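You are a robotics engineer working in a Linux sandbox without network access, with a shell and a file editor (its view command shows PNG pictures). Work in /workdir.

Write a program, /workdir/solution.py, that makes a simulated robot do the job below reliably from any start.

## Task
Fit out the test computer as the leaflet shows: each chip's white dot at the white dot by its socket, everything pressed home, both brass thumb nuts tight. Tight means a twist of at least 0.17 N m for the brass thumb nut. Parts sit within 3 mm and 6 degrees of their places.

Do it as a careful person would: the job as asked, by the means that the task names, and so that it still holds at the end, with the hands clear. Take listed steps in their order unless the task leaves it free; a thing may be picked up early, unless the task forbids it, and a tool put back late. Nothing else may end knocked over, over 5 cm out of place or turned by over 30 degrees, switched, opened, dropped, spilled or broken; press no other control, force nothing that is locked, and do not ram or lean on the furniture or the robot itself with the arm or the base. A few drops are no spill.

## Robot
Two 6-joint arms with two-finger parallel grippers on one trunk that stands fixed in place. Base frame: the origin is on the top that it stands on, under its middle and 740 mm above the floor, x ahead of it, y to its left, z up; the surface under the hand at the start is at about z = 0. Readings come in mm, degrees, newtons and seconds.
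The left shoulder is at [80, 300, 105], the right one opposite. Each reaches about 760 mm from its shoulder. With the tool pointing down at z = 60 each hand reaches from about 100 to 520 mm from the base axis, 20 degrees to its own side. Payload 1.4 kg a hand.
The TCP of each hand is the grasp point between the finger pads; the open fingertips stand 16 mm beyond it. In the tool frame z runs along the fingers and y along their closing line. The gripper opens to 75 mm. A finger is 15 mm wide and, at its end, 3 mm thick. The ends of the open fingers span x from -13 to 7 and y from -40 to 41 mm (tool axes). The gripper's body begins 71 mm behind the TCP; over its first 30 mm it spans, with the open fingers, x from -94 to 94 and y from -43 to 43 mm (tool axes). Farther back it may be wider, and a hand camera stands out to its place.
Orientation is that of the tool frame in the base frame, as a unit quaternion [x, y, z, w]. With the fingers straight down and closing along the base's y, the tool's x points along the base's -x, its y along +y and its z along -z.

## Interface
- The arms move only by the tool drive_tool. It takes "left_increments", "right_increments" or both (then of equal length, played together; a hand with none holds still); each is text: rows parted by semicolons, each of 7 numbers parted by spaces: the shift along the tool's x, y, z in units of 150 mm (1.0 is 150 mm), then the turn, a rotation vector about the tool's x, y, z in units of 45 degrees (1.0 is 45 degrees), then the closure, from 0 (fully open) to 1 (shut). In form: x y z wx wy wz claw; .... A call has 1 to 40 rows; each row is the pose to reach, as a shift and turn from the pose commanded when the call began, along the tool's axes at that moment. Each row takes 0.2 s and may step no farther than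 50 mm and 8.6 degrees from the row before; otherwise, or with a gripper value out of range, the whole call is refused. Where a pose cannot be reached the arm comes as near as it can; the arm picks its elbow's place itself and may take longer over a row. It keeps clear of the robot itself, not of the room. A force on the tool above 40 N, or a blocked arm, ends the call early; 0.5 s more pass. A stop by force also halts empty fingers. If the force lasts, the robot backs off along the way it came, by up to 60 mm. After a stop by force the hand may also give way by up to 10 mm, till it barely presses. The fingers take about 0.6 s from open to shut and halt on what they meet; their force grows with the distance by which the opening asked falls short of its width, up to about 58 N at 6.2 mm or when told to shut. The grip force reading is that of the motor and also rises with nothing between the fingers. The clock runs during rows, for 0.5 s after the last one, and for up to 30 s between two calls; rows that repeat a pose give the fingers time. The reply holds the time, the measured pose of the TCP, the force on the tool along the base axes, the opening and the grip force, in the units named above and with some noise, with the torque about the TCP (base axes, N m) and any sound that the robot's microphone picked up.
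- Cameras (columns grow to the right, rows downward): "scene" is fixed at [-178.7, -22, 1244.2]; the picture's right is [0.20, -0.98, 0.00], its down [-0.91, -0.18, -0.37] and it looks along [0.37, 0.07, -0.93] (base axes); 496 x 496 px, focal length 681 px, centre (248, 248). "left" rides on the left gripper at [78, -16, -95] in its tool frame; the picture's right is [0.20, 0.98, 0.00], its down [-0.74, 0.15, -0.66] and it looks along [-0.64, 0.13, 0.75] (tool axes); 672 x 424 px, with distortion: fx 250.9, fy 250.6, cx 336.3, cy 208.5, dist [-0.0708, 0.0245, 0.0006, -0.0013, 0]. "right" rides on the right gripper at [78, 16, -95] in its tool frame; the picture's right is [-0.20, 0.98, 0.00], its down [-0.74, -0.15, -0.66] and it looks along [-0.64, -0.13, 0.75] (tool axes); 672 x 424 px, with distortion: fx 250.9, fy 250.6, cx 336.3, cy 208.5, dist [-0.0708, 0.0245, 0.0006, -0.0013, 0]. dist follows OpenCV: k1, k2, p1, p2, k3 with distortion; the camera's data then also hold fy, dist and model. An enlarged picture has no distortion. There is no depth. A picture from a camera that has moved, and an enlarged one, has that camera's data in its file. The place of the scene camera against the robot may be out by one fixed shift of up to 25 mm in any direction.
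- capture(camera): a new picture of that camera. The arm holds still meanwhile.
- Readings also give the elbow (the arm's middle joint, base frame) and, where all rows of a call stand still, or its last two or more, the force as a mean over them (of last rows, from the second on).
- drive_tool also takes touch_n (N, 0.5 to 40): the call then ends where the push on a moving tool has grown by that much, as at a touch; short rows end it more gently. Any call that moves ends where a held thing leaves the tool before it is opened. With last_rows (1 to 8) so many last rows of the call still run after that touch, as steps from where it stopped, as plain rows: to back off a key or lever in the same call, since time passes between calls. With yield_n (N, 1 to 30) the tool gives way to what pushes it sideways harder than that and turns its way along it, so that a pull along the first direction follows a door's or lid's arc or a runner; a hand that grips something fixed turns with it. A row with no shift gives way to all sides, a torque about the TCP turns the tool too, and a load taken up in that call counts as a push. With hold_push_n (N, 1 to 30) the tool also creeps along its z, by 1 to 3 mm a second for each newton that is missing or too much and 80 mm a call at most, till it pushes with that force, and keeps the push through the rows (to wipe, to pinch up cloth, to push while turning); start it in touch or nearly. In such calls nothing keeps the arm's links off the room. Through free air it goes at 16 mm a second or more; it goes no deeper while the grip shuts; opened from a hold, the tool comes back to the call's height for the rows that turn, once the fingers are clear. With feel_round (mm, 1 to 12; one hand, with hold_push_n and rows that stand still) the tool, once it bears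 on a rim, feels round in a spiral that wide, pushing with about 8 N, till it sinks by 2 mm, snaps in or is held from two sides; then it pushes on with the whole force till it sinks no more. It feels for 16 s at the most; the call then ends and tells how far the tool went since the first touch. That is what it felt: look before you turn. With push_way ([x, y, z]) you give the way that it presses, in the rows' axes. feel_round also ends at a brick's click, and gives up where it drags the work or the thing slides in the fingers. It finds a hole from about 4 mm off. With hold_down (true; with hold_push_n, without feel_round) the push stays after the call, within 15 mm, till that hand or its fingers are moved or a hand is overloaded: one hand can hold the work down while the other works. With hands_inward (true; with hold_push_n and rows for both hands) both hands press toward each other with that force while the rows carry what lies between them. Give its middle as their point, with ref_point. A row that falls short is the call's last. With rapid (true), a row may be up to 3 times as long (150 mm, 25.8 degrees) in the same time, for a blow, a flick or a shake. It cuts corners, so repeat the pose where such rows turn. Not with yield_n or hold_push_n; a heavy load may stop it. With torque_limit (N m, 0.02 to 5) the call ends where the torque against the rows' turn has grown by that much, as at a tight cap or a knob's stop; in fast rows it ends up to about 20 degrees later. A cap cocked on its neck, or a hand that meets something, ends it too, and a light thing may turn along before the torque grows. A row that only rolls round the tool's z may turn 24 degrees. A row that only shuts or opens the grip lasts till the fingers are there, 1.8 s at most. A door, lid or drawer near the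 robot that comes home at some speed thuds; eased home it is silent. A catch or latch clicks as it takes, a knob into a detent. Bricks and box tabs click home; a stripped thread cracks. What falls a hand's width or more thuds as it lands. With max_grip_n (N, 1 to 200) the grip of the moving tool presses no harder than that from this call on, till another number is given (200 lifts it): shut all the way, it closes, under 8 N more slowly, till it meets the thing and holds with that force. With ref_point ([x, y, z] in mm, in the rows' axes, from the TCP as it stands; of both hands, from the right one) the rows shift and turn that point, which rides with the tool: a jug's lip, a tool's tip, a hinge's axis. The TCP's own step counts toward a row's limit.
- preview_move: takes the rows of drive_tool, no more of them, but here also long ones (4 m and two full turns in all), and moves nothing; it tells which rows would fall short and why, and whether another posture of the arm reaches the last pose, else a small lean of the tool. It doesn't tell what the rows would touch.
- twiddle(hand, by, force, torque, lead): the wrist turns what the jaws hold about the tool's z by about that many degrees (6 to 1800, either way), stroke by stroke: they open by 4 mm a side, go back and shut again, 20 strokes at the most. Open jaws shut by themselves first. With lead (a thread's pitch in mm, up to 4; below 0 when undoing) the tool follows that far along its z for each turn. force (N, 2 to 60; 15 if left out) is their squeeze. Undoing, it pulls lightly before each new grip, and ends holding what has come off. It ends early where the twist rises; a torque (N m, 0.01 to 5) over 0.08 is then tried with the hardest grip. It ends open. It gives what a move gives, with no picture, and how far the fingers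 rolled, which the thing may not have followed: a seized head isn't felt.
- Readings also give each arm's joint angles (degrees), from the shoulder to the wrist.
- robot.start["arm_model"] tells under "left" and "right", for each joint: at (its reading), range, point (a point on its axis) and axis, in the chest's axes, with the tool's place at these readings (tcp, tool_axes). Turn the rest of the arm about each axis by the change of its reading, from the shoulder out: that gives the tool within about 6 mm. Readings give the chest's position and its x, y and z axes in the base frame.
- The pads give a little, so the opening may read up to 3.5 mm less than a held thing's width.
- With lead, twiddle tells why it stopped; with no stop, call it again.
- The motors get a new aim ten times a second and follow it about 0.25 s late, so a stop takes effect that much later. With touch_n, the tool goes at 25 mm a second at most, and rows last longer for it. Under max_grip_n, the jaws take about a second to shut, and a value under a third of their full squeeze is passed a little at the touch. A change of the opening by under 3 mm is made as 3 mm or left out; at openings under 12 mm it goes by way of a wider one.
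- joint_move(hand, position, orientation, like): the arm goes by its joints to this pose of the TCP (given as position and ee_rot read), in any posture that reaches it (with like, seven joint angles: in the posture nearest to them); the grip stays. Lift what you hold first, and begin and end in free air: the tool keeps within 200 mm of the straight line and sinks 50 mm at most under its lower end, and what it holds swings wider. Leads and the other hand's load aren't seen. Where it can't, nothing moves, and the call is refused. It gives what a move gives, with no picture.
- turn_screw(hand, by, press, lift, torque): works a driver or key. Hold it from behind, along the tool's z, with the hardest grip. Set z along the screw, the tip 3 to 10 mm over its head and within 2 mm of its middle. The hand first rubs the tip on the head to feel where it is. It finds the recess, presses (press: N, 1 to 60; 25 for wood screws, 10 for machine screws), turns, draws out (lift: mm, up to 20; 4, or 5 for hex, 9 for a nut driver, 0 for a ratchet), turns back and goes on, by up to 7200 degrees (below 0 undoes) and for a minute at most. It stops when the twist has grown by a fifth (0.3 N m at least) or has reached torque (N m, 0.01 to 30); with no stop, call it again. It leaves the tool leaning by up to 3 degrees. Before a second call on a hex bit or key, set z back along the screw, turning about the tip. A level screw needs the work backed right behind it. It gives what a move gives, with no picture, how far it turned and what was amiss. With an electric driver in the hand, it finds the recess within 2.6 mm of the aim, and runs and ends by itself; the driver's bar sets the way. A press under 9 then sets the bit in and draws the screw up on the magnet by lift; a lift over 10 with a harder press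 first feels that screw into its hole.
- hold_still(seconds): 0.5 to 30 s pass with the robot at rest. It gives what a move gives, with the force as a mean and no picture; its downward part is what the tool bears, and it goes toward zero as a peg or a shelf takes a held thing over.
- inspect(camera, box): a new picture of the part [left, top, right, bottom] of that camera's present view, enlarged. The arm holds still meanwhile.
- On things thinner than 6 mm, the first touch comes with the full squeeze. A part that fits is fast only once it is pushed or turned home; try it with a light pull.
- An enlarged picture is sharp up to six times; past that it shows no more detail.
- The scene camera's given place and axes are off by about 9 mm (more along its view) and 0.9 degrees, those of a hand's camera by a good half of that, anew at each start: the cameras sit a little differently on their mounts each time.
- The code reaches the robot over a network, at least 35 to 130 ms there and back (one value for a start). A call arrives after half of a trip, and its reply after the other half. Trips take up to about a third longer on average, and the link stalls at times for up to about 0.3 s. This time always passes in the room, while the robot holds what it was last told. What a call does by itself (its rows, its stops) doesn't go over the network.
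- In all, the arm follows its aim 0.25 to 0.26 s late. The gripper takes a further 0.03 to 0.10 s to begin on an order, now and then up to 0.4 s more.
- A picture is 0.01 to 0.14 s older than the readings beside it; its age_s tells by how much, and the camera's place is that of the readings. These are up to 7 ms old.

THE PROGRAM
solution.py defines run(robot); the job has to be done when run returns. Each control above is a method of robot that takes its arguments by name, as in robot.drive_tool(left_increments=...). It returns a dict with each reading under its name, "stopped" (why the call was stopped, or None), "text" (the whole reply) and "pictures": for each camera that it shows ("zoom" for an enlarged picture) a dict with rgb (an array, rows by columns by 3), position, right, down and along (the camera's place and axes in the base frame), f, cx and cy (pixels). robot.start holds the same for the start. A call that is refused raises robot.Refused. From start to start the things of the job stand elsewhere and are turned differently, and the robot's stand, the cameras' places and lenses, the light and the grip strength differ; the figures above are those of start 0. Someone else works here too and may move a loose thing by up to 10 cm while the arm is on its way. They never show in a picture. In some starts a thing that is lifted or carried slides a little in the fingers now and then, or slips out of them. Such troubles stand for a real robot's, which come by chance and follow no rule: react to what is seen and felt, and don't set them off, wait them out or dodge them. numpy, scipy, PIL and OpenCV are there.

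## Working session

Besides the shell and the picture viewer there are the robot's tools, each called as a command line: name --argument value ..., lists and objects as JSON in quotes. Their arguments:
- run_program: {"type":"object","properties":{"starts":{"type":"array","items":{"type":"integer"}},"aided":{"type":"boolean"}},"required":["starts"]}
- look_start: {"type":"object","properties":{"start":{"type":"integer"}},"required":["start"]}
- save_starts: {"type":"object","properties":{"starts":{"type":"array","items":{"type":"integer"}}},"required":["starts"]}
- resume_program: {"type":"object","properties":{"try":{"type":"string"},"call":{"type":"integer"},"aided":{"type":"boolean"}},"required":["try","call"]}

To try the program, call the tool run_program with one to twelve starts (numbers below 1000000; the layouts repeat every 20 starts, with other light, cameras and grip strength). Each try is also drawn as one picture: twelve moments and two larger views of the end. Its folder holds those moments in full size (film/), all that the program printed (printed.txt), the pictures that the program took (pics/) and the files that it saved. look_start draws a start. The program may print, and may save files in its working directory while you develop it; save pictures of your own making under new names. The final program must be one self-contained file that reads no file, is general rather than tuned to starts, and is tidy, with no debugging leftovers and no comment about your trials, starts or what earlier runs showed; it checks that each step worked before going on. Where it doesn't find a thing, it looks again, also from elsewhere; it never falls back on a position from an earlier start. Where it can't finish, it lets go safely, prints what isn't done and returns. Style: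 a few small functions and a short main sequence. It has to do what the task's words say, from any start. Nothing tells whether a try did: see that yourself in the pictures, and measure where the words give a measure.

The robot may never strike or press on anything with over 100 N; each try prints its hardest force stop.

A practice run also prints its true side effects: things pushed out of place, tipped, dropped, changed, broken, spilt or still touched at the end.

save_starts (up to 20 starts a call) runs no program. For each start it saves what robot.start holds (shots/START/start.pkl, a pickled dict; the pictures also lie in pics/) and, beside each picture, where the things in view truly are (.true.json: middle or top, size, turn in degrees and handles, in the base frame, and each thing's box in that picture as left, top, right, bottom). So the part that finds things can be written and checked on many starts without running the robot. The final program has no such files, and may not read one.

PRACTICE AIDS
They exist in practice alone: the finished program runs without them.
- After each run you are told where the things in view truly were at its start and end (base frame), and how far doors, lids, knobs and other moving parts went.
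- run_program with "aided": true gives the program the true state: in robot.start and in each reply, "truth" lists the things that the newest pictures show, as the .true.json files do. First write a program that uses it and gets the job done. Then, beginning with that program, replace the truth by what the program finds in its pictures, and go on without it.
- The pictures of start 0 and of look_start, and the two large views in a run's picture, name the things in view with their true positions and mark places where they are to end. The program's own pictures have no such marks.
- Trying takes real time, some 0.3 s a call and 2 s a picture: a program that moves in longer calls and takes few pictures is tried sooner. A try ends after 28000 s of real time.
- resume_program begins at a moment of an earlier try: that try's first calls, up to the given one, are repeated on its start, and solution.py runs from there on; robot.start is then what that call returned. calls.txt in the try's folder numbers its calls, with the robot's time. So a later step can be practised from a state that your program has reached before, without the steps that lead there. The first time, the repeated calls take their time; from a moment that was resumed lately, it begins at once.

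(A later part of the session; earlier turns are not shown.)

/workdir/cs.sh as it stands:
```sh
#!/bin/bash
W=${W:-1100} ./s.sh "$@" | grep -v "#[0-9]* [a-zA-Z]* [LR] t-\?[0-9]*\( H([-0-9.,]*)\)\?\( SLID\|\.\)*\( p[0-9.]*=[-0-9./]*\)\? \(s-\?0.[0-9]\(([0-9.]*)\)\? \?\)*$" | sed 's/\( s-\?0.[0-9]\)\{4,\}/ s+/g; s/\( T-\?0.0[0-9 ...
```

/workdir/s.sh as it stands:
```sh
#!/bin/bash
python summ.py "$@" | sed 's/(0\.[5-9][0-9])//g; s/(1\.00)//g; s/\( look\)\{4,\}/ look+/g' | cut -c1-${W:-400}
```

run_program --starts '[136,155,152,154,124,125,126,127,128,129,131,133]' --aided true

```text
start 136: the program ran to its end; ended at 2620 s after 1293 calls; force stops 0; side effects: none; picture: runs/077_start136/film.png
truly, at the start (base frame, mm): card clamp bar middle [477.0, 44.0, 4.0], turned 1.0 degrees; processor chip middle [233.0, 204.0, 16.0], turned -86.0 degrees; video chip middle [320.0, 251.0, 16.0], turned 94.0 degrees; test rom chip middle [228.0, 278.0, 16.0], turned 94.0 degrees; test rom chip middle [273.0, 274.0, 16.0], turned -86.0 degrees; clock chip middle [278.0, 206.0, 18.0], turned -86.0 degrees; heat sink middle [384.0, 363.0, 6.0], turned -144.0 degrees; blade fuse middle [482.0, -5.0, 11.0], turned 159.0 degrees; blade fuse middle [447.0, 106.0, 3.0], turned 5.0 degrees; memory module middle [166.0, -205.0, 20.0], turned -85.0 degrees; memory module middle [194.0, -202.0, 20.0], turned -85.0 degrees; memory module middle [222.0, -200.0, 20.0], turned -85.0 degrees; memory module middle [250.0, -197.0, 20.0], turned -85.0 degrees; blue plug-in card middle [319.0, -191.0, 41.0], turned -85.0 degrees; yellow plug-in card middle [353.0, -187.0, 41.0], turned -85.0 degrees; red plug-in card middle [285.0, -194.0, 41.0], turned -85.0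 degrees
truly, at the end (base frame, mm): card clamp bar middle [362.0, 86.0, 90.0], turned 90.0 degrees; processor chip middle [277.0, 118.0, 20.0], turned -90.0 degrees; video chip middle [277.0, 46.0, 20.0], turned -90.0 degrees; test rom chip middle [277.0, -67.0, 20.0], turned -90.0 degrees; test rom chip middle [277.0, -16.0, 20.0], turned -90.0 degrees; clock chip middle [237.0, 122.0, 22.0], turned -90.0 degrees; heat sink middle [277.0, 46.0, 29.0], turned 90.0 degrees; blade fuse middle [239.0, 14.0, 27.0], turned 90.0 degrees; blade fuse middle [239.0, 56.0, 27.0], turned 90.0 degrees; memory module middle [328.0, -37.0, 29.0], turned -90.0 degrees; memory module middle [352.0, -37.0, 29.0], turned -90.0 degrees; memory module middle [376.0, -37.0, 29.0], turned -90.0 degrees; memory module middle [400.0, -37.0, 29.0], turned -90.0 degrees; blue plug-in card middle [334.0, 85.0, 52.0], turned -90.0 degrees; yellow plug-in card middle [360.0, 86.0, 52.0], turned -90.0 degrees; red plug-in card middle [386.0, 86.0, 52.0], turned -90.0 degrees
steps done 18
calls 1293 robot s 2620 real 1563 (in calls 1121) cpu 192

start 155: the program ran to its end; ended at 2337 s after 1141 calls; force stops 0; side effects: none; picture: runs/077_start155/film.png
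truly, at the start (base frame, mm): card clamp bar middle [151.0, 489.0, 4.0], turned -139.0 degrees; processor chip middle [245.0, 593.0, 16.0], turned -106.0 degrees; video chip middle [343.0, 607.0, 16.0], turned 74.0 degrees; test rom chip middle [265.0, 664.0, 16.0], turned 74.0 degrees; test rom chip middle [307.0, 645.0, 16.0], turned -106.0 degrees; clock chip middle [288.0, 580.0, 18.0], turned -106.0 degrees; heat sink middle [137.0, 336.0, 6.0], turned 92.0 degrees; blade fuse middle [474.0, 453.0, 3.0], turned 146.0 degrees; blade fuse middle [415.0, 595.0, 9.0], turned 28.0 degrees; memory module middle [108.0, 87.0, 20.0], turned -95.0 degrees; memory module middle [136.0, 85.0, 20.0], turned -95.0 degrees; memory module middle [163.0, 82.0, 20.0], turned -95.0 degrees; memory module middle [191.0, 80.0, 20.0], turned -95.0 degrees; blue plug-in card middle [261.0, 74.0, 41.0], turned -95.0 degrees; yellow plug-in card middle [295.0, 71.0, 41.0], turned -95.0 degrees; red plug-in card middle [227.0, 77.0, 41.0], turned -95.0 degrees
truly, at the end (base frame, mm): card clamp bar middle [362.0, 385.0, 90.0], turned 90.0 degrees; processor chip middle [277.0, 418.0, 20.0], turned -90.0 degrees; video chip middle [277.0, 346.0, 20.0], turned -90.0 degrees; test rom chip middle [277.0, 233.0, 20.0], turned -90.0 degrees; test rom chip middle [277.0, 284.0, 20.0], turned -90.0 degrees; clock chip middle [237.0, 422.0, 23.0], turned -90.0 degrees; heat sink middle [277.0, 346.0, 29.0], turned -90.0 degrees; blade fuse middle [239.0, 356.0, 27.0], turned -90.0 degrees; blade fuse middle [239.0, 315.0, 27.0], turned 90.0 degrees; memory module middle [352.0, 262.0, 29.0], turned -90.0 degrees; memory module middle [400.0, 262.0, 29.0], turned -90.0 degrees; memory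 module middle [376.0, 262.0, 29.0], turned -90.0 degrees; memory module middle [328.0, 262.0, 29.0], turned -90.0 degrees; blue plug-in card middle [334.0, 385.0, 52.0], turned -90.0 degrees; yellow plug-in card middle [360.0, 385.0, 52.0], turned -90.0 degrees; red plug-in card middle [386.0, 385.0, 52.0], turned -90.0 degrees
steps done 18
calls 1141 robot s 2336 real 1366 (in calls 999) cpu 149

start 152: the program ran to its end; ended at 2252 s after 1148 calls; force stops 0; side effects: none; picture: runs/077_start152/film.png
truly, at the start (base frame, mm): card clamp bar middle [469.0, 103.0, 4.0], turned 22.0 degrees; processor chip middle [257.0, 223.0, 16.0], turned -89.0 degrees; video chip middle [346.0, 266.0, 16.0], turned 91.0 degrees; test rom chip middle [255.0, 297.0, 16.0], turned 91.0 degrees; test rom chip middle [300.0, 291.0, 16.0], turned -89.0 degrees; clock chip middle [302.0, 223.0, 18.0], turned -89.0 degrees; heat sink middle [365.0, 380.0, 6.0], turned -166.0 degrees; blade fuse middle [395.0, 259.0, 9.0], turned 137.0 degrees; blade fuse middle [296.0, 362.0, 3.0], turned 15.0 degrees; memory module middle [228.0, -255.0, 20.0], turned -83.0 degrees; memory module middle [256.0, -251.0, 20.0], turned -83.0 degrees; memory module middle [284.0, -248.0, 20.0], turned -83.0 degrees; memory module middle [311.0, -245.0, 20.0], turned -83.0 degrees; blue plug-in card middle [381.0, -236.0, 41.0], turned -83.0 degrees; yellow plug-in card middle [414.0, -232.0, 41.0], turned -83.0 degrees; red plug-in card middle [347.0, -240.0, 41.0], turned -83.0 degrees
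truly, at the end (base frame, mm): card clamp bar middle [361.0, 85.0, 90.0], turned 90.0 degrees; processor chip middle [277.0, 118.0, 20.0], turned -90.0 degrees; video chip middle [277.0, 46.0, 20.0], turned -90.0 degrees; test rom chip middle [277.0, -67.0, 20.0], turned -90.0 degrees; test rom chip middle [277.0, -16.0, 20.0], turned -90.0 degrees; clock chip middle [237.0, 122.0, 23.0], turned -90.0 degrees; heat sink middle [277.0, 46.0, 29.0], turned 90.0 degrees; blade fuse middle [239.0, 14.0, 27.0], turned 90.0 degrees; blade fuse middle [239.0, 56.0, 27.0], turned 90.0 degrees; memory module middle [328.0, -37.0, 29.0], turned -90.0 degrees; memory module middle [352.0, -37.0, 29.0], turned -90.0 degrees; memory module middle [376.0, -37.0, 29.0], turned -90.0 degrees; memory module middle [400.0, -37.0, 29.0], turned -90.0 degrees; blue plug-in card middle [334.0, 85.0, 52.0], turned -90.0 degrees; yellow plug-in card middle [360.0, 85.0, 52.0], turned -90.0 degrees; red plug-in card middle [386.0, 85.0, 52.0], turned -90.0 degrees
steps done 18
calls 1148 robot s 2252 real 1373 (in calls 990) cpu 155

start 154: the program ran to its end; ended at 2072 s after 1062 calls; force stops 0; side effects: none; picture: runs/077_start154/film.png
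truly, at the start (base frame, mm): card clamp bar middle [453.0, 345.0, 4.0], turned 1.0 degrees; processor chip middle [180.0, 481.0, 16.0], turned -83.0 degrees; video chip middle [264.0, 532.0, 16.0], turned 97.0 degrees; test rom chip middle [171.0, 554.0, 16.0], turned 97.0 degrees; test rom chip middle [217.0, 553.0, 16.0], turned -83.0 degrees; clock chip middle [246.0, 465.0, 12.0], turned 102.0 degrees; heat sink middle [471.0, 219.0, 6.0], turned -169.0 degrees; blade fuse middle [479.0, 481.0, 3.0], turned 45.0 degrees; blade fuse middle [352.0, 514.0, 9.0], turned -11.0 degrees; memory module middle [121.0, 72.0, 20.0], turned -111.0 degrees; memory module middle [147.0, 62.0, 20.0], turned -111.0 degrees; memory module middle [173.0, 52.0, 20.0], turned -111.0 degrees; memory module middle [199.0, 42.0, 20.0], turned -111.0 degrees; blue plug-in card middle [264.0, 18.0, 41.0], turned -111.0 degrees; yellow plug-in card middle [296.0, 6.0, 41.0], turned -111.0 degrees; red plug-in card middle [232.0, 30.0, 41.0], turned -111.0 degrees
truly, at the end (base frame, mm): card clamp bar middle [362.0, 335.0, 90.0], turned -90.0 degrees; processor chip middle [277.0, 368.0, 20.0], turned -89.0 degrees; test rom chip middle [277.0, 234.0, 20.0], turned -90.0 degrees; test rom chip middle [277.0, 183.0, 20.0], turned -90.0 degrees; clock chip middle [237.0, 372.0, 23.0], turned -90.0 degrees; heat sink middle [277.0, 296.0, 29.0], turned 90.0 degrees; blade fuse middle [239.0, 264.0, 27.0], turned -90.0 degrees; blade fuse middle [239.0, 306.0, 27.0], turned 90.0 degrees; memory module middle [328.0, 212.0, 29.0], turned -90.0 degrees; memory module middle [400.0, 212.0, 29.0], turned -90.0 degrees; memory module middle [376.0, 212.0, 29.0], turned -90.0 degrees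; memory module middle [352.0, 212.0, 29.0], turned -90.0 degrees; blue plug-in card middle [334.0, 335.0, 52.0], turned -90.0 degrees; yellow plug-in card middle [360.0, 335.0, 52.0], turned -90.0 degrees; red plug-in card middle [386.0, 335.0, 52.0], turned -90.0 degrees; brass thumb nut middle [410.0, 335.0, 101.0], turned 3.0 degrees
steps done 18
calls 1062 robot s 2072 real 1303 (in calls 951) cpu 139

start 124: the program ran to its end; ended at 2133 s after 1070 calls; force stops 0; side effects: none; picture: runs/077_start124/film.png
truly, at the start (base frame, mm): card clamp bar middle [463.0, 92.0, 4.0], turned 8.0 degrees; processor chip middle [235.0, 256.0, 16.0], turned -101.0 degrees; video chip middle [331.0, 280.0, 16.0], turned 79.0 degrees; test rom chip middle [249.0, 329.0, 16.0], turned 79.0 degrees; test rom chip middle [292.0, 314.0, 16.0], turned -101.0 degrees; clock chip middle [279.0, 247.0, 18.0], turned -101.0 degrees; heat sink middle [532.0, 330.0, 6.0], turned -73.0 degrees; blade fuse middle [467.0, 247.0, 3.0], turned 121.0 degrees; blade fuse middle [155.0, 254.0, 3.0], turned -51.0 degrees; memory module middle [189.0, -211.0, 20.0], turned -85.0 degrees; memory module middle [217.0, -209.0, 20.0], turned -85.0 degrees; memory module middle [245.0, -207.0, 20.0], turned -85.0 degrees; memory module middle [273.0, -204.0, 20.0], turned -85.0 degrees; blue plug-in card middle [342.0, -199.0, 41.0], turned -85.0 degrees; yellow plug-in card middle [376.0, -196.0, 41.0], turned -85.0 degrees; red plug-in card middle [308.0, -201.0, 41.0], turned -85.0 degrees
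truly, at the end (base frame, mm): card clamp bar middle [362.0, 85.0, 90.0], turned 90.0 degrees; processor chip middle [277.0, 118.0, 20.0], turned -90.0 degrees; video chip middle [277.0, 46.0, 20.0], turned -90.0 degrees; test rom chip middle [277.0, -16.0, 20.0], turned -90.0 degrees; test rom chip middle [277.0, -67.0, 20.0], turned -90.0 degrees; clock chip middle [237.0, 122.0, 23.0], turned -90.0 degrees; heat sink middle [277.0, 46.0, 29.0], turned -90.0 degrees; blade fuse middle [239.0, 56.0, 27.0], turned 90.0 degrees; blade fuse middle [239.0, 14.0, 27.0], turned -90.0 degrees; memory module middle [328.0, -38.0, 29.0], turned -90.0 degrees; memory module middle [352.0, -38.0, 29.0], turned -90.0 degrees; memory module middle [376.0, -38.0, 29.0], turned -90.0 degrees; memory module middle [400.0, -38.0, 29.0], turned -90.0 degrees; blue plug-in card middle [334.0, 85.0, 52.0], turned -90.0 degrees; yellow plug-in card middle [360.0, 85.0, 52.0], turned -90.0 degrees; red plug-in card middle [386.0, 85.0, 52.0], turned -90.0 degrees
steps done 18
calls 1070 robot s 2132 real 1355 (in calls 978) cpu 145

start 125: the program ran to its end; ended at 2131 s after 1087 calls; force stops 1, the hardest at 40 N; side effects: none; picture: runs/077_start125/film.png
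truly, at the start (base frame, mm): card clamp bar middle [464.0, 65.0, 4.0], turned -12.0 degrees; processor chip middle [233.0, 273.0, 16.0], turned -97.0 degrees; video chip middle [328.0, 302.0, 16.0], turned 83.0 degrees; test rom chip middle [243.0, 346.0, 16.0], turned 83.0 degrees; test rom chip middle [287.0, 334.0, 16.0], turned -97.0 degrees; clock chip middle [278.0, 266.0, 18.0], turned -97.0 degrees; heat sink middle [487.0, 285.0, 6.0], turned -128.0 degrees; blade fuse middle [489.0, 213.0, 3.0], turned 84.0 degrees; blade fuse middle [86.0, 84.0, 3.0], turned 151.0 degrees; memory module middle [269.0, -258.0, 20.0], turned -74.0 degrees; memory module middle [295.0, -251.0, 20.0], turned -74.0 degrees; memory module middle [322.0, -243.0, 20.0], turned -74.0 degrees; memory module middle [349.0, -235.0, 20.0], turned -74.0 degrees; blue plug-in card middle [416.0, -216.0, 41.0], turned -74.0 degrees; yellow plug-in card middle [449.0, -206.0, 41.0], turned -74.0 degrees; red plug-in card middle [384.0, -225.0, 41.0], turned -74.0 degrees
truly, at the end (base frame, mm): card clamp bar middle [464.0, 65.0, 4.0], turned -12.0 degrees; processor chip middle [279.0, 115.0, 20.0], turned -91.0 degrees; video chip middle [278.0, 43.0, 20.0], turned -91.0 degrees; test rom chip middle [276.0, -70.0, 20.0], turned -91.0 degrees; test rom chip middle [277.0, -19.0, 20.0], turned -91.0 degrees; clock chip middle [239.0, 120.0, 23.0], turned -91.0 degrees; heat sink middle [278.0, 43.0, 29.0], turned 89.0 degrees; blade fuse middle [240.0, 12.0, 26.0], turned 89.0 degrees; blade fuse middle [240.0, 54.0, 27.0], turned -91.0 degrees; memory module middle [327.0, -41.0, 29.0], turned -91.0 degrees; memory module middle [351.0, -42.0, 29.0], turned -91.0 degrees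; memory module middle [375.0, -42.0, 29.0], turned -91.0 degrees; memory module middle [399.0, -43.0, 29.0], turned -91.0 degrees; blue plug-in card middle [334.0, 80.0, 54.0], turned -91.0 degrees; yellow plug-in card middle [362.0, 81.0, 52.0], turned -91.0 degrees; red plug-in card middle [388.0, 80.0, 52.0], turned -91.0 degrees
stopped the blue card can't be fitted (no blue card is in sight)
steps done 14
calls 1087 robot s 2131 real 1293 (in calls 878) cpu 184

start 126: the program ran to its end; ended at 2182 s after 1119 calls; force stops 0; side effects: none; picture: runs/077_start126/film.png
truly, at the start (base frame, mm): card clamp bar middle [451.0, 63.0, 4.0], turned 2.0 degrees; processor chip middle [203.0, 226.0, 16.0], turned -93.0 degrees; video chip middle [295.0, 262.0, 16.0], turned 87.0 degrees; test rom chip middle [207.0, 300.0, 16.0], turned 87.0 degrees; test rom chip middle [251.0, 290.0, 16.0], turned -93.0 degrees; clock chip middle [248.0, 222.0, 18.0], turned -93.0 degrees; heat sink middle [459.0, 330.0, 6.0], turned 49.0 degrees; blade fuse middle [147.0, 27.0, 3.0], turned 143.0 degrees; blade fuse middle [151.0, 112.0, 3.0], turned 65.0 degrees; memory module middle [146.0, -208.0, 20.0], turned -89.0 degrees; memory module middle [174.0, -208.0, 20.0], turned -89.0 degrees; memory module middle [202.0, -208.0, 20.0], turned -89.0 degrees; memory module middle [230.0, -208.0, 20.0], turned -89.0 degrees; blue plug-in card middle [300.0, -207.0, 41.0], turned -89.0 degrees; yellow plug-in card middle [334.0, -207.0, 41.0], turned -89.0 degrees; red plug-in card middle [266.0, -207.0, 41.0], turned -89.0 degrees
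truly, at the end (base frame, mm): card clamp bar middle [361.0, 86.0, 90.0], turned 90.0 degrees; processor chip middle [277.0, 118.0, 20.0], turned -90.0 degrees; test rom chip middle [277.0, -67.0, 20.0], turned -90.0 degrees; test rom chip middle [277.0, -16.0, 20.0], turned -90.0 degrees; clock chip middle [237.0, 122.0, 23.0], turned -89.0 degrees; heat sink middle [277.0, 46.0, 29.0], turned -90.0 degrees; blade fuse middle [239.0, 14.0, 27.0], turned -90.0 degrees; blade fuse middle [239.0, 56.0, 27.0], turned 90.0 degrees; memory module middle [328.0, -38.0, 29.0], turned -90.0 degrees; memory module middle [352.0, -38.0, 29.0], turned -90.0 degrees; memory module middle [376.0, -38.0, 29.0], turned -90.0 degrees; memory module middle [400.0, -37.0, 29.0], turned -90.0 degrees; blue plug-in card middle [334.0, 85.0, 52.0], turned -90.0 degrees; yellow plug-in card middle [360.0, 85.0, 52.0], turned -90.0 degrees; red plug-in card middle [386.0, 85.0, 52.0], turned -90.0 degrees; brass thumb nut middle [410.0, 86.0, 101.0], turned -69.0 degrees
steps done 18
calls 1119 robot s 2182 real 1326 (in calls 976) cpu 137

start 127: the program ran to its end; ended at 2440 s after 1215 calls; force stops 0; side effects: none; picture: runs/077_start127/film.png
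truly, at the start (base frame, mm): card clamp bar middle [471.0, 41.0, 4.0], turned -23.0 degrees; processor chip middle [243.0, 260.0, 16.0], turned -87.0 degrees; video chip middle [331.0, 305.0, 16.0], turned 93.0 degrees; test rom chip middle [240.0, 334.0, 16.0], turned 93.0 degrees; test rom chip middle [285.0, 329.0, 16.0], turned -87.0 degrees; clock chip middle [312.0, 244.0, 19.0], turned 154.0 degrees; heat sink middle [475.0, 259.0, 6.0], turned 94.0 degrees; blade fuse middle [180.0, 313.0, 3.0], turned -113.0 degrees; blade fuse middle [92.0, 89.0, 3.0], turned 68.0 degrees; memory module middle [202.0, -192.0, 20.0], turned -98.0 degrees; memory module middle [230.0, -195.0, 20.0], turned -98.0 degrees; memory module middle [257.0, -199.0, 20.0], turned -98.0 degrees; memory module middle [285.0, -203.0, 20.0], turned -98.0 degrees; blue plug-in card middle [354.0, -212.0, 41.0], turned -98.0 degrees; yellow plug-in card middle [388.0, -217.0, 41.0], turned -98.0 degrees; red plug-in card middle [321.0, -208.0, 41.0], turned -98.0 degrees
truly, at the end (base frame, mm): card clamp bar middle [360.0, 85.0, 90.0], turned 90.0 degrees; processor chip middle [277.0, 118.0, 20.0], turned -90.0 degrees; video chip middle [277.0, 46.0, 20.0], turned -90.0 degrees; test rom chip middle [277.0, -67.0, 20.0], turned -89.0 degrees; test rom chip middle [277.0, -16.0, 20.0], turned -90.0 degrees; clock chip middle [237.0, 122.0, 23.0], turned -90.0 degrees; heat sink middle [277.0, 46.0, 29.0], turned -90.0 degrees; blade fuse middle [239.0, 56.0, 27.0], turned 90.0 degrees; memory module middle [328.0, -38.0, 29.0], turned -90.0 degrees; memory module middle [352.0, -38.0, 29.0], turned -90.0 degrees; memory module middle [376.0, -38.0, 29.0], turned -90.0 degrees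; memory module middle [400.0, -38.0, 29.0], turned -90.0 degrees; blue plug-in card middle [333.0, 85.0, 52.0], turned -90.0 degrees; yellow plug-in card middle [359.0, 85.0, 52.0], turned -90.0 degrees; red plug-in card middle [385.0, 85.0, 52.0], turned -90.0 degrees; brass thumb nut middle [410.0, 85.0, 101.0], turned -85.0 degrees
steps done 18
calls 1215 robot s 2440 real 1457 (in calls 1086) cpu 154

start 128: the program ran to its end; ended at 2047 s after 1080 calls; force stops 0; side effects: none; picture: runs/077_start128/film.png
truly, at the start (base frame, mm): card clamp bar middle [472.0, 277.0, 4.0], turned 11.0 degrees; processor chip middle [240.0, 422.0, 16.0], turned -90.0 degrees; video chip middle [330.0, 463.0, 16.0], turned 90.0 degrees; test rom chip middle [240.0, 496.0, 16.0], turned 90.0 degrees; test rom chip middle [285.0, 489.0, 16.0], turned -90.0 degrees; clock chip middle [305.0, 407.0, 12.0], turned 106.0 degrees; heat sink middle [463.0, 471.0, 6.0], turned -91.0 degrees; blade fuse middle [328.0, 574.0, 3.0], turned -137.0 degrees; blade fuse middle [273.0, 568.0, 3.0], turned 95.0 degrees; memory module middle [218.0, -53.0, 20.0], turned -76.0 degrees; memory module middle [245.0, -46.0, 20.0], turned -76.0 degrees; memory module middle [272.0, -40.0, 20.0], turned -76.0 degrees; memory module middle [300.0, -33.0, 20.0], turned -76.0 degrees; blue plug-in card middle [367.0, -17.0, 41.0], turned -76.0 degrees; yellow plug-in card middle [400.0, -9.0, 41.0], turned -76.0 degrees; red plug-in card middle [334.0, -25.0, 41.0], turned -76.0 degrees
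truly, at the end (base frame, mm): card clamp bar middle [361.0, 285.0, 90.0], turned 90.0 degrees; processor chip middle [277.0, 318.0, 20.0], turned -90.0 degrees; test rom chip middle [277.0, 184.0, 20.0], turned -90.0 degrees; test rom chip middle [277.0, 133.0, 20.0], turned -90.0 degrees; clock chip middle [237.0, 322.0, 23.0], turned -90.0 degrees; heat sink middle [277.0, 246.0, 29.0], turned -90.0 degrees; blade fuse middle [239.0, 256.0, 27.0], turned 90.0 degrees; blade fuse middle [239.0, 214.0, 27.0], turned 90.0 degrees; memory module middle [400.0, 162.0, 29.0], turned -90.0 degrees; memory module middle [376.0, 162.0, 29.0], turned -90.0 degrees; memory module middle [352.0, 162.0, 29.0], turned -90.0 degrees; memory module middle [328.0, 162.0, 29.0], turned -90.0 degrees; blue plug-in card middle [334.0, 285.0, 52.0], turned -90.0 degrees; yellow plug-in card middle [360.0, 285.0, 52.0], turned -90.0 degrees; red plug-in card middle [386.0, 285.0, 52.0], turned -90.0 degrees; brass thumb nut middle [410.0, 285.0, 101.0], turned -75.0 degrees
steps done 18
calls 1080 robot s 2047 real 1245 (in calls 897) cpu 138

start 129: the program ran to its end; ended at 2318 s after 1139 calls; force stops 0; side effects: none; picture: runs/077_start129/film.png
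truly, at the start (base frame, mm): card clamp bar middle [466.0, 159.0, 4.0], turned 174.0 degrees; processor chip middle [240.0, 222.0, 16.0], turned -90.0 degrees; video chip middle [330.0, 263.0, 16.0], turned 90.0 degrees; test rom chip middle [240.0, 296.0, 16.0], turned 90.0 degrees; test rom chip middle [285.0, 289.0, 16.0], turned -90.0 degrees; clock chip middle [285.0, 221.0, 18.0], turned -90.0 degrees; heat sink middle [340.0, 380.0, 6.0], turned 10.0 degrees; blade fuse middle [129.0, 319.0, 3.0], turned 87.0 degrees; blade fuse middle [363.0, 181.0, 3.0], turned -69.0 degrees; memory module middle [180.0, -194.0, 20.0], turned -102.0 degrees; memory module middle [208.0, -200.0, 20.0], turned -102.0 degrees; memory module middle [235.0, -206.0, 20.0], turned -102.0 degrees; memory module middle [262.0, -211.0, 20.0], turned -102.0 degrees; blue plug-in card middle [331.0, -225.0, 41.0], turned -102.0 degrees; yellow plug-in card middle [364.0, -232.0, 41.0], turned -102.0 degrees; red plug-in card middle [297.0, -219.0, 41.0], turned -102.0 degrees
truly, at the end (base frame, mm): card clamp bar middle [361.0, 85.0, 90.0], turned -90.0 degrees; processor chip middle [277.0, 118.0, 20.0], turned -90.0 degrees; video chip middle [277.0, 46.0, 20.0], turned -90.0 degrees; test rom chip middle [277.0, -67.0, 20.0], turned -89.0 degrees; test rom chip middle [277.0, -16.0, 20.0], turned -90.0 degrees; clock chip middle [237.0, 122.0, 23.0], turned -90.0 degrees; heat sink middle [277.0, 46.0, 29.0], turned -90.0 degrees; blade fuse middle [239.0, 56.0, 27.0], turned 90.0 degrees; blade fuse middle [239.0, 14.0, 27.0], turned -90.0 degrees; memory module middle [328.0, -37.0, 29.0], turned -90.0 degrees; memory module middle [352.0, -37.0, 29.0], turned -90.0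 degrees; memory module middle [376.0, -37.0, 29.0], turned -90.0 degrees; memory module middle [400.0, -37.0, 29.0], turned -90.0 degrees; blue plug-in card middle [334.0, 85.0, 52.0], turned -90.0 degrees; yellow plug-in card middle [360.0, 85.0, 52.0], turned -90.0 degrees; red plug-in card middle [386.0, 86.0, 52.0], turned -90.0 degrees
steps done 18
calls 1139 robot s 2318 real 1400 (in calls 1026) cpu 158

start 131: the program ran to its end; ended at 863 s after 482 calls; force stops 0; side effects: none; picture: runs/077_start131/film.png
truly, at the start (base frame, mm): card clamp bar middle [83.0, 100.0, 4.0], turned 127.0 degrees; processor chip middle [172.0, 376.0, 16.0], turned -83.0 degrees; video chip middle [257.0, 427.0, 16.0], turned 97.0 degrees; test rom chip middle [164.0, 449.0, 16.0], turned 97.0 degrees; test rom chip middle [209.0, 448.0, 16.0], turned -83.0 degrees; clock chip middle [217.0, 380.0, 18.0], turned -83.0 degrees; heat sink middle [413.0, 299.0, 6.0], turned -165.0 degrees; blade fuse middle [-23.0, 412.0, 3.0], turned -52.0 degrees; blade fuse middle [126.0, 233.0, 3.0], turned 89.0 degrees; memory module middle [167.0, -54.0, 20.0], turned -108.0 degrees; memory module middle [194.0, -63.0, 20.0], turned -108.0 degrees; memory module middle [221.0, -71.0, 20.0], turned -108.0 degrees; memory module middle [247.0, -80.0, 20.0], turned -108.0 degrees; blue plug-in card middle [314.0, -101.0, 41.0], turned -108.0 degrees; yellow plug-in card middle [346.0, -111.0, 41.0], turned -108.0 degrees; red plug-in card middle [281.0, -91.0, 41.0], turned -108.0 degrees
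truly, at the end (base frame, mm): card clamp bar middle [83.0, 100.0, 4.0], turned 127.0 degrees; video chip middle [227.0, 196.0, 20.0], turned -90.0 degrees; test rom chip middle [227.0, 134.0, 20.0], turned -90.0 degrees; test rom chip middle [227.0, 83.0, 20.0], turned -89.0 degrees; heat sink middle [413.0, 299.0, 6.0], turned -165.0 degrees; blade fuse middle [189.0, 206.0, 26.0], turned -90.0 degrees; blade fuse middle [119.0, 299.0, 3.0], turned 88.0 degrees; memory module middle [167.0, -54.0, 20.0], turned -108.0 degrees; memory module middle [194.0, -63.0, 20.0], turned -108.0 degrees; memory module middle [221.0, -71.0, 20.0], turned -108.0 degrees; memory module middle [247.0, -80.0, 20.0], turned -108.0 degrees; blue plug-in card middle [314.0, -101.0, 41.0], turned -108.0 degrees; yellow plug-in card middle [346.0, -111.0, 41.0], turned -108.0 degrees; red plug-in card middle [281.0, -91.0, 41.0], turned -108.0 degrees; brass thumb nut middle [403.0, 111.0, 7.0], turned -23.0 degrees; brass thumb nut middle [429.0, 1.0, 7.0], turned -70.0 degrees
stopped the fuse can't be fitted (the fuse is not where it was)
steps done 6
calls 482 robot s 863 real 618 (in calls 306) cpu 103

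start 133: the program ran to its end; ended at 2169 s after 1110 calls; force stops 0; side effects: none; picture: runs/077_start133/film.png
truly, at the start (base frame, mm): card clamp bar middle [467.0, 111.0, 4.0], turned 20.0 degrees; processor chip middle [244.0, 211.0, 16.0], turned -86.0 degrees; video chip middle [331.0, 257.0, 16.0], turned 94.0 degrees; test rom chip middle [239.0, 284.0, 16.0], turned 94.0 degrees; test rom chip middle [285.0, 280.0, 16.0], turned -86.0 degrees; clock chip middle [289.0, 212.0, 18.0], turned -86.0 degrees; heat sink middle [474.0, 253.0, 6.0], turned -95.0 degrees; blade fuse middle [256.0, 391.0, 3.0], turned -31.0 degrees; blade fuse middle [164.0, 208.0, 3.0], turned -29.0 degrees; memory module middle [159.0, -190.0, 20.0], turned -86.0 degrees; memory module middle [187.0, -188.0, 20.0], turned -86.0 degrees; memory module middle [215.0, -186.0, 20.0], turned -86.0 degrees; memory module middle [242.0, -184.0, 20.0], turned -86.0 degrees; blue plug-in card middle [312.0, -179.0, 41.0], turned -86.0 degrees; yellow plug-in card middle [346.0, -177.0, 41.0], turned -86.0 degrees; red plug-in card middle [278.0, -181.0, 41.0], turned -86.0 degrees
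truly, at the end (base frame, mm): card clamp bar middle [362.0, 85.0, 90.0], turned 90.0 degrees; processor chip middle [277.0, 118.0, 20.0], turned -90.0 degrees; video chip middle [277.0, 46.0, 20.0], turned -90.0 degrees; test rom chip middle [277.0, -67.0, 20.0], turned -90.0 degrees; test rom chip middle [277.0, -16.0, 20.0], turned -90.0 degrees; clock chip middle [237.0, 122.0, 23.0], turned -90.0 degrees; heat sink middle [277.0, 46.0, 29.0], turned 90.0 degrees; blade fuse middle [239.0, 14.0, 27.0], turned -90.0 degrees; blade fuse middle [239.0, 56.0, 27.0], turned -90.0 degrees; memory module middle [328.0, -38.0, 29.0], turned -90.0 degrees; memory module middle [352.0, -38.0, 29.0], turned -90.0 degrees; memory module middle [376.0, -38.0, 29.0], turned -90.0 degrees; memory module middle [400.0, -38.0, 29.0], turned -90.0 degrees; blue plug-in card middle [334.0, 85.0, 52.0], turned -90.0 degrees; yellow plug-in card middle [360.0, 85.0, 52.0], turned -90.0 degrees; red plug-in card middle [386.0, 85.0, 52.0], turned -90.0 degrees
steps done 18
calls 1110 robot s 2169 real 1347 (in calls 978) cpu 145
```

```bash
cd /workdir; W=900 ./cs.sh '077_start125'; W=900 ./cs.sh '077_start131'; grep -n "TROUBLE\|STEP" runs/077_start125/log.txt | tail -12 | cut -c1-160;  grep -n "TROUBLE\|STEP\|MOVE\|dragged" runs/077_start131/log.txt | tail -40 | cut -c1-230
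```

```text
== 077_start125
274 #5 fuse L t-15 D(1.1,2.2) D(-0.1,-0.1) H(-0.7,-0.1,-1.2) stood-93 H(-0.4,0.1,-3.4) stood-37 H(-0.2,-0.3,-0.3) stood-0 H(0.0,-0.0,-0.1).. p20=0.7/6.1 s0.0
354 #6 fuse L(relay) t-30 D(-1.4,-1.0) L t-0 D(2.6,1.5) D(0.4,0.2) H(0.7,-0.2,5.6) stood-93 H(0.8,-1.6,5.0) stood-38 H(2.7,-1.0,7.3) stood-7 H(0.0,0.2,0.8).. p20=0.6/5.5 s0.0
451 #7 heat L t-10 D(-0.5,1.5)... s-0.7
641 #12 red R t-30 H(0.4,-0.8,-0.0) SLID.... <stopped in row 33 (right hand)@676> p26=-0.8/6.9 s-0.3
729 #14 blue R t-30 H(0.5,0.0,-0.4) SLID.... SLID p26=5.3/6.3 !!@771 Lost('the board, tray or rack is not where it was') H(10.4,-5.8,8.4).... SLID p26=6.0/7.2 <stopped in row 9 (right hand):@806> p26=5.7/6.8 <stopped in row 4 (right hand):@811> !!@812 Lost('the blue card is not where it was') NOSIGHT+ look+ NOROUTE@974 look NOROUTE@977 !!@977 Trouble('no blue card is in sight') look+ NOROUTE@1028 look !!@1030 Trouble('no blue card is in sight') look+ NOROUTE@1085 !!@1085 Trouble('no blue card is in sight')
== 077_start131
273 #5 fuse L(DRAG) t0 !!@278 Lost('the fuse is not where it was') look look L(DRAG) t30 NOROUTE@299 NOROUTE@299 NOROUTE@299 look+ L(relay) t15 D(3.0,1.6) D(0.2,0.6) L t-0 D(2.0,1.4) D(0.0,-0.6) H(-0.3,-0.1,-0.6) stood-108 H(0.2,-0.9,-1.1) stood-49 H(-2.3,0.5,-9.6) stood-10 H(0.9,-0.2,6.4)... p20=0.5/4.8 s0.1
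416 #6 fuse !!@416 Lost('the fuse is not where it was') look look !!@427 Lost('the fuse is not where it was') look look !!@438 Lost('the fuse is not where it was') look look !!@448 Lost('the fuse is not where it was') look look !!@459 Lost('the fuse is not where it was') look look !!@469 Lost('the fuse is not where it was') look look !!@480 Lost('the fuse is not where it was')
720: 571   1069 STEP 10 memory module
767: 608   1135 STEP 11 memory module
806: 641   1194 STEP 12 red card
865: 687   1285 STEP 13 yellow card
914: 729   1371 STEP 14 blue card
969: 771   1463 TROUBLE Lost('the board, tray or rack is not where it was')
1031: 812   1559 TROUBLE Lost('the blue card is not where it was')
1086: 871   1667 TROUBLE Trouble('no blue card is in sight')
1141: 926   1778 TROUBLE Trouble('no blue card is in sight')
1192: 977   1880 TROUBLE Trouble('no blue card is in sight')
1244:1030   1989 TROUBLE Trouble('no blue card is in sight')
1296:1085   2122 TROUBLE Trouble('no blue card is in sight')
204: 114    212 STEP 0 processor
205: 114    212 MOVE processor left True grip 0.9213128602081507 [157.82 382.56  11.5    0.05   0.04 -81.18] [  59.1  -106.03] tilt -1.4033418597069752e-14 [-1.   0.  19.4]
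235: 146    267 STEP 1 video chip
236: 146    267 MOVE video chip left True grip 0.7781530317538238 [237.36 438.25  11.48  -0.03   0.03  98.29] [ -17.51 -233.66] tilt -1.4033418597069752e-14 [ 1.   0.  19.4]
267: 179    327 STEP 2 ROM
268: 179    327 MOVE ROM left True grip 0.7690074128258455 [143.11 457.96  11.51   0.    -0.01  98.77] [  79.27 -315.32] tilt -1.4033418597069752e-14 [ 1.   0.  19.4]
299: 212    388 STEP 3 ROM
300: 212    388 MOVE ROM left True grip 3.072394854385161 [188.89 457.21  11.51   0.03   0.03 -81.33] [  35.57 -365.53] tilt 10.0 [ 1.99  0.   20.03]
328: 243    444 STEP 4 clock chip
329: 243    444 MOVE clock chip left True grip 1.138866326483978 [198.98 393.75  11.5    0.06   0.08 -81.25] [ -22.19 -114.86] tilt -1.4033418597069752e-14 [ 1.   0.  19.4]
358: 273    495 STEP 5 fuse
360: 273    495 MOVE fuse left False DRAG 6.847080336050942 [ 125.32  237.87   -0.04    0.45    0.61 -178.67] [ 12.16 -68.94] tilt 0.3000000671831368 [ 7.27  2.94 20.59]
363: 278    504 TROUBLE Lost('the fuse is not where it was')
379: 288    517 MOVE fuse left False DRAG 25.32152057920169 [-48.78 407.15  -0.23   0.09  -0.03  40.67] [26.81 22.5 ] tilt 29.719477855326158 [ 8.84  4.83 20.9 ]
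382: 298    547 dragged [-2.34 -9.09  4.   -2.04 -0.09 -1.52] [-1.9 -0.6  6.1] [([2.0, 422.0, 3.0], [0.0, 5.0], -53.0, 90), ([119.0, 299.0, 3.0], [0.0, 5.0], 88.0, 90)]
411: 312    581 MOVE fuse left False grip 16.105735767328703 [-26.85 426.03  -0.16   0.23   0.12  39.15] [ 134.01 -452.22] tilt 14.999999999999996 [ 7.5   0.   17.05]
423: 332    626 MOVE fuse left True grip 7.773928071641917 [107.16 -26.19   0.    -0.    -0.   -90.  ] [ 74.31 239.23] tilt -1.4033418597069752e-14 [ 1.   0.  16.3]
538: 416    761 STEP 6 fuse
539: 416    761 TROUBLE Lost('the fuse is not where it was')
555: 427    784 TROUBLE Lost('the fuse is not where it was')
571: 438    798 TROUBLE Lost('the fuse is not where it was')
586: 448    813 TROUBLE Lost('the fuse is not where it was')
602: 459    828 TROUBLE Lost('the fuse is not where it was')
617: 469    843 TROUBLE Lost('the fuse is not where it was')
633: 480    857 TROUBLE Lost('the fuse is not where it was')
```

```bash
cd /workdir && cat src/i_seat.py
```

```text
# ---------------------------------------------------------------- seating

NUDGES = [(0, 0), (0, 0), (0.9, 0), (-0.9, 0), (1.8, 0), (-1.8, 0), (0, 0.6), (0, -0.6)]


def see_board(cell, arm, seat):
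    """An enlarged picture of a seat; where the board does not show well in it, a wider one."""
    def around(span):
        return carry(seat, list(itertools.product((-span, span), (10 - span, span - 10), (0, PCB - seat[2, 3]))))

    with contextlib.suppress(Lost):
        return sight(cell, arm, cell.board, around(40))
    expected = arm.drift @ seat
    sight(cell, arm, cell.board, around(120), (12, 12, 3, 1, 1, 4))
    if norm(gap(expected, arm.drift @ seat) * (1, 1, 0, 0, 0, 3)) > 7:
        raise Lost(cell.board)
    return sight(cell, arm, cell.board, around(40), least=0.3)


def swing_fuse(cell, arm, angle):
    """Swings the held fuse between the pads: held lightly, it is wiped up along a post."""
    cost, wall, way, hold = wipe(cell, arm, cell.relief(), inv(arm.held.in_hand), angle)
    if cost == np.inf:
        raise Trouble("there is no room to stand the fuse up")
    cell.travel(arm, arm.inverse(wall @ way[0] @ hold))
    see_board(cell, arm, wall)
    arm.settle(wall @ way[1] @ hold, within=1)
    arm.grip(0, 3)
    side, reach, aways = np.sign(angle), abs(way[1, 0, 3]) - 4, []
    for push in range(6, 45, 3):
        arm.follow([wall @ flat(side * (reach - push), 0, min(push - 24, 8)) @ hold])
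        aways.append(side * (inv(wall) @ arm.tool @ inv(hold))[0, 3])
        log("wipe", push, (inv(wall) @ arm.tool @ inv(hold))[:3, 3], arm.force, arm.reply[arm.side + "_grasp_force"], arm.width, [t for t in truth("fuse") if t[1][0] > 30])
        if aways[-1] < 0.5 or sum(away < 2.5 for away in aways) > 2:
            break
    arm.grip(0, 50)
    arm.held.in_hand = inv(hold)
    arm.follow([wall @ way[3] @ hold])


def stand_up(cell, arm, seat, tilt):
    """Turns a fuse that was picked up lying till it can go into its seat, at best from fingers with this tilt."""
    part, way = arm.held, np.array([[raised(seat, height) for height in (0, 9, 20)]])
    part.kind, part.in_hand = FUSE, part.in_hand @ LIE
    for attempt in range(5):
        show_held(cell, arm, 25 if attempt else 5)
        angle = lean(inv(part.in_hand))
        log("stood", angle - tilt, tilt, [t for t in truth("fuse") if t[1][0] > 30])
        if abs(angle - tilt) < 6 + 2 * attempt or (abs(angle) < 33 and hurdle(arm, way @ inv(part.in_hand), cell.relief(), FUSE.width + 6) < 4):
            return
        swing_fuse(cell, arm, angle - tilt)
    raise Trouble("the fuse can't be stood up")


def hover(cell, arm, seat):
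    if arm.held.kind not in (*CHIPS, SINK):
        show_held(cell, arm)
    cell.travel(arm, arm.inverse(raised(seat, arm.held.kind.depth + 14) @ inv(arm.held.in_hand)))


def line_up(cell, arm, goal):
    """Brings the held part to this pose by sight."""
    part = arm.held
    for within in (0.7, 0.7, 0.8, 0.9, 1.1, 1.5, 2.5):
        see_held(cell, arm, see_board(cell, arm, goal))
        feet = corners_of(part)[::2]
        miss = carry(goal @ inv(part.pose), feet) - feet
        log("miss", gap(part.pose, goal), "in hand", gap(arm.tool @ part.in_hand, part.pose))
        if norm(miss * (1, 1, 0.25), axis=1).max() < within:
            return
        arm.settle(goal @ inv(part.pose) @ arm.tool, carry(inv(arm.tool), feet), 0.55, 4)
    raise Trouble(f"the {part.kind.name} can't be lined up")


def proud(part, seat):
    """How far the higher end of a part stands out of its seat."""
    ends = part.shape.bounds[0, :, :1] * (1, 0, 0)
    return carry(inv(seat) @ part.pose, ends)[:, 2].max()


def push_in(cell, arm, seat, force):
    """Lets the held part down and pushes. Tells whether it went in: it then sinks under the push, and is seen to be down."""
    part, kind = arm.held, arm.held.kind
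    arm.slide((0, 0, -proud(part, seat) - 2), 2)
    landed = arm.tool[2, 3]
    arm.press(force, part.in_hand[:3, 3])
    if kind.depth < 3:
        return True
    for more in (6, 10):
        if landed - arm.tool[2, 3] > 1.5:
            arm.press(kind.push + more, part.in_hand[:3, 3])
        sunk = landed - arm.tool[2, 3]
        see_held(cell, arm, see_board(cell, arm, seat))
        log("pushed", force, proud(part, seat), sunk, gap(seat, part.pose), arm.force)
        if proud(part, seat) < kind.home + 1.5 and (sunk > 0.45 * kind.depth or kind is BAR):
            return True
        if sunk < 2 or kind is BAR:
            break
    return False


def insert(cell, arm, seat):
    """Puts the held part into its seat. Where it lands on the rim, it is tried a little beside, and a little harder."""
    kind = arm.held.kind
    for attempt, nudge in enumerate(NUDGES):
        hover(cell, arm, seat)
        line_up(cell, arm, pose(arm.tool[:3, :2] @ nudge) @ raised(seat, kind.depth + 4.5))
        if push_in(cell, arm, seat, kind.push + 4 * (attempt > 0)):
            return
        arm.slide((0, 0, kind.depth + 8))
    raise Trouble(f"the {kind.name} does not go in")


def start_nut(cell, arm, seat):
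    """Sets the held nut on its stud and gives it a first turn, till it stays there under a light pull."""
    nut, yaws = arm.held, np.arange(0, -91, -7.5)
    for nudge in (0, 0, 1.5, -1.5, 3, -3):
        hover(cell, arm, seat)
        line_up(cell, arm, seat @ flat(nudge, 0, NUT.depth + 4.5))
        tools = np.array([seat @ flat(nudge, 0, NUT.depth - 1, yaw) @ inv(nut.pose) @ arm.tool for yaw in yaws])
        arm.slide((0, 0, NUT.depth - 1 - proud(nut, seat)), 2)
        arm.follow(tools, 4)
        log("turned", gap(tools[-1], arm.tool), arm.force, truth("nut"))
        arm.follow(raised(tools[-1:], 11))
        see_held(cell, arm, see_board(cell, arm, seat))
        log("pushed", -4, proud(nut, seat), gap(seat, nut.pose), truth("nut"))
        if proud(nut, seat) < NUT.depth + 1:
            arm.follow(tools[-1:])
            return
        arm.follow(raised(tools[::-1], 11))
    raise Trouble("the thumb nut does not take")


def press_top(cell, arm, part, seat, force):
    """Presses on the middle of a part with the shut fingertips."""
    top = np.array([0, 0, part.kind.height + 5])
    tool = resting_on(inv(part.in_hand), top)
    arm.grip(0, 30)
    if norm(gap(arm.tool, seat @ tool)[:3]) > 45:
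        cell.travel(arm, arm.inverse(raised(seat @ tool, 20)))
        see_board(cell, arm, seat)
    arm.settle(seat @ tool, tries=2)
    arm.slide((0, 0, -9), 2)
    arm.press(force, carry(inv(tool), top))
    arm.slide((0, 0, 30))


def seated_pose(views, part, seat):
    """The pose that suits these views of a part at its seat best, and its score."""
    near, far = (fit_views(views, [Thing(part.shape, seat)], doubt, seat, tries, 0.9)
                 for doubt, tries in (((0.3,) * 6, 2), ((1.2, 1.2, 2, 2, 2, 2.5), 12)))
    found = near if near.score + 0.04 > far.score else far
    return found.motion @ seat, found.score


def astray(part, seat):
    """How far a corner of a part is off its seat, sideways."""
    return norm((corners_of(part) - corners_of(Thing(part.shape, seat)))[:, :2], axis=1).max()


def is_home(cell, arm, part, seat):
    """Whether a part is home in its seat, as seen from two places together, and from more where that is in doubt."""
    views = []
    for count in range(1, 6):
        picture = see_board(cell, arm, seat)
        views.append((picture, arm.hand(picture) + cell.things(part)))
        if count > 1:
            part.pose, score = seated_pose(views, part, seat)
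            log("seen at seat", score, proud(part, seat), astray(part, seat), gap(seat, part.pose))
            home = max(proud(part, seat), astray(part, seat) - 1) < part.kind.home
            if score > (0.65 - 0.06 * count if home else 1.35 - 0.2 * count):
                part.pose = seat if home else part.pose
                return home
        cell.look_elsewhere(arm, carry(seat, (0, 0, part.kind.height / 2)), seat[:3, count % 2])
    raise Lost(part)


def press_home(cell, part, seat):
    """Presses a part that has a flat top once more, and sees that it is home. One that is not is left to be taken out again."""
    for force in (28, 32) if part.kind in (*CHIPS, SINK) else (0,):
        if force:
            press_top(cell, part.arm, part, seat, force)
        if is_home(cell, part.arm, part, seat):
            return
        if astray(part, seat) > 2:
            break
    part.placed = False
    raise Trouble(f"the {part.kind.name} is not home")


def tighten(arm, tools, idle):
    """Turns through these poses with the full grip, a little at a time. Tells whether the twist has risen enough."""
    arm.grip(0)
    twists = []
    for first in range(0, len(tools) - 2, 2):
        arm.follow(tools[first:first + 3], 1)
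        twists.append(arm.twist - idle)
        log("tighten", first, twists[-1] > 0.24, idle, twists[-1], arm.width, arm.reply[arm.side + "_grasp_force"], gap(tools[first + 2], arm.tool), truth("nut"))
        if arm.width < 0.8 * NUT.width:
            break
        if twists[-1] > 0.24 or sum(twist > 0.15 for twist in twists) > 2:
            return True
    return False


def strokes(cell, nut, seat):
    """The arm that turns a nut on its stud best, and the tool's poses on the seated nut through one clockwise stroke."""
    relief, options = cell.relief(nut), []
    for arm, tilt in itertools.product(cell.arms, (0, -12, 12, -24, 24)):
        tools = np.array([seat @ grip_at(0, 0, 4, yaw, tilt) for yaw in np.arange(0, -720, -7.5)])
        costs = hurdle(arm, np.stack([tools, raised(tools, 8)], 1), relief, NUT.width + 11)
        options += [(costs[first:first + size].mean() + 40 / size + abs(tilt) / 8, arm, tools[first:first + size])
                    for first in range(48) for size in (9, 13, 17, 21, 25, 29)]
    cost, arm, tools = min(options, key=lambda option: option[0])
    log("stroke", arm.side, len(tools), cost, turn_of(tools[0]))
    if cost == np.inf:
        raise Trouble("there is no room to turn the thumb nut")
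    return arm, tools


def see_nut(cell, arm, nut, seat):
    """How far a nut has yet to go down its stud."""
    picture, nut.pose = see_board(cell, arm, seat), raised(seat, np.clip(proud(nut, seat), 0, NUT.depth - 1.5))
    found = fit(picture, [nut], arm.hand(picture) + cell.things(nut), (0.3, 0.3, 1.5, 0.3, 0.3, 0.1), tries=6)
    if found.score < 0.25:
        raise Lost(nut)
    nut.pose = found.motion @ nut.pose
    log("seen at seat", found.score, proud(nut, seat), 0, gap(seat, nut.pose))
    return max(proud(nut, seat), 0)


def screw_on(cell, nut, seat):
    """Runs a nut that is on its stud down with light strokes, and tightens it till the twist has risen in two grips."""
    (arm, tools), heights, idle, tight = strokes(cell, nut, seat), [], [], 0
    cell.take_up(arm)
    arm.grip(NUT.width + 11)
    cell.travel(arm, arm.inverse(raised(tools[0], 22)))
    while tight < 2:
        if len(idle) * len(tools) > 550:
            raise Trouble("the thumb nut does not get tight")
        if idle:
            arm.follow(raised(tools[::-1], heights[-1]))
        heights.append(see_nut(cell, arm, nut, seat))
        arm.settle(raised(tools[0], heights[-1]), tries=2)
        if len(idle) < 2 or 1 < heights[-1] < heights[-4:][0] - 0.4:
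            arm.grip(0, 15)
            arm.follow(raised(tools, heights[-1]), 1)
            log("ran", heights[-1], arm.width, arm.twist, truth("nut"))
        else:
            tight += tighten(arm, raised(tools, heights[-1]), np.median(idle))
        idle.append(arm.twist)
        arm.grip(NUT.width + 11)
    arm.slide((0, 0, 25))
```

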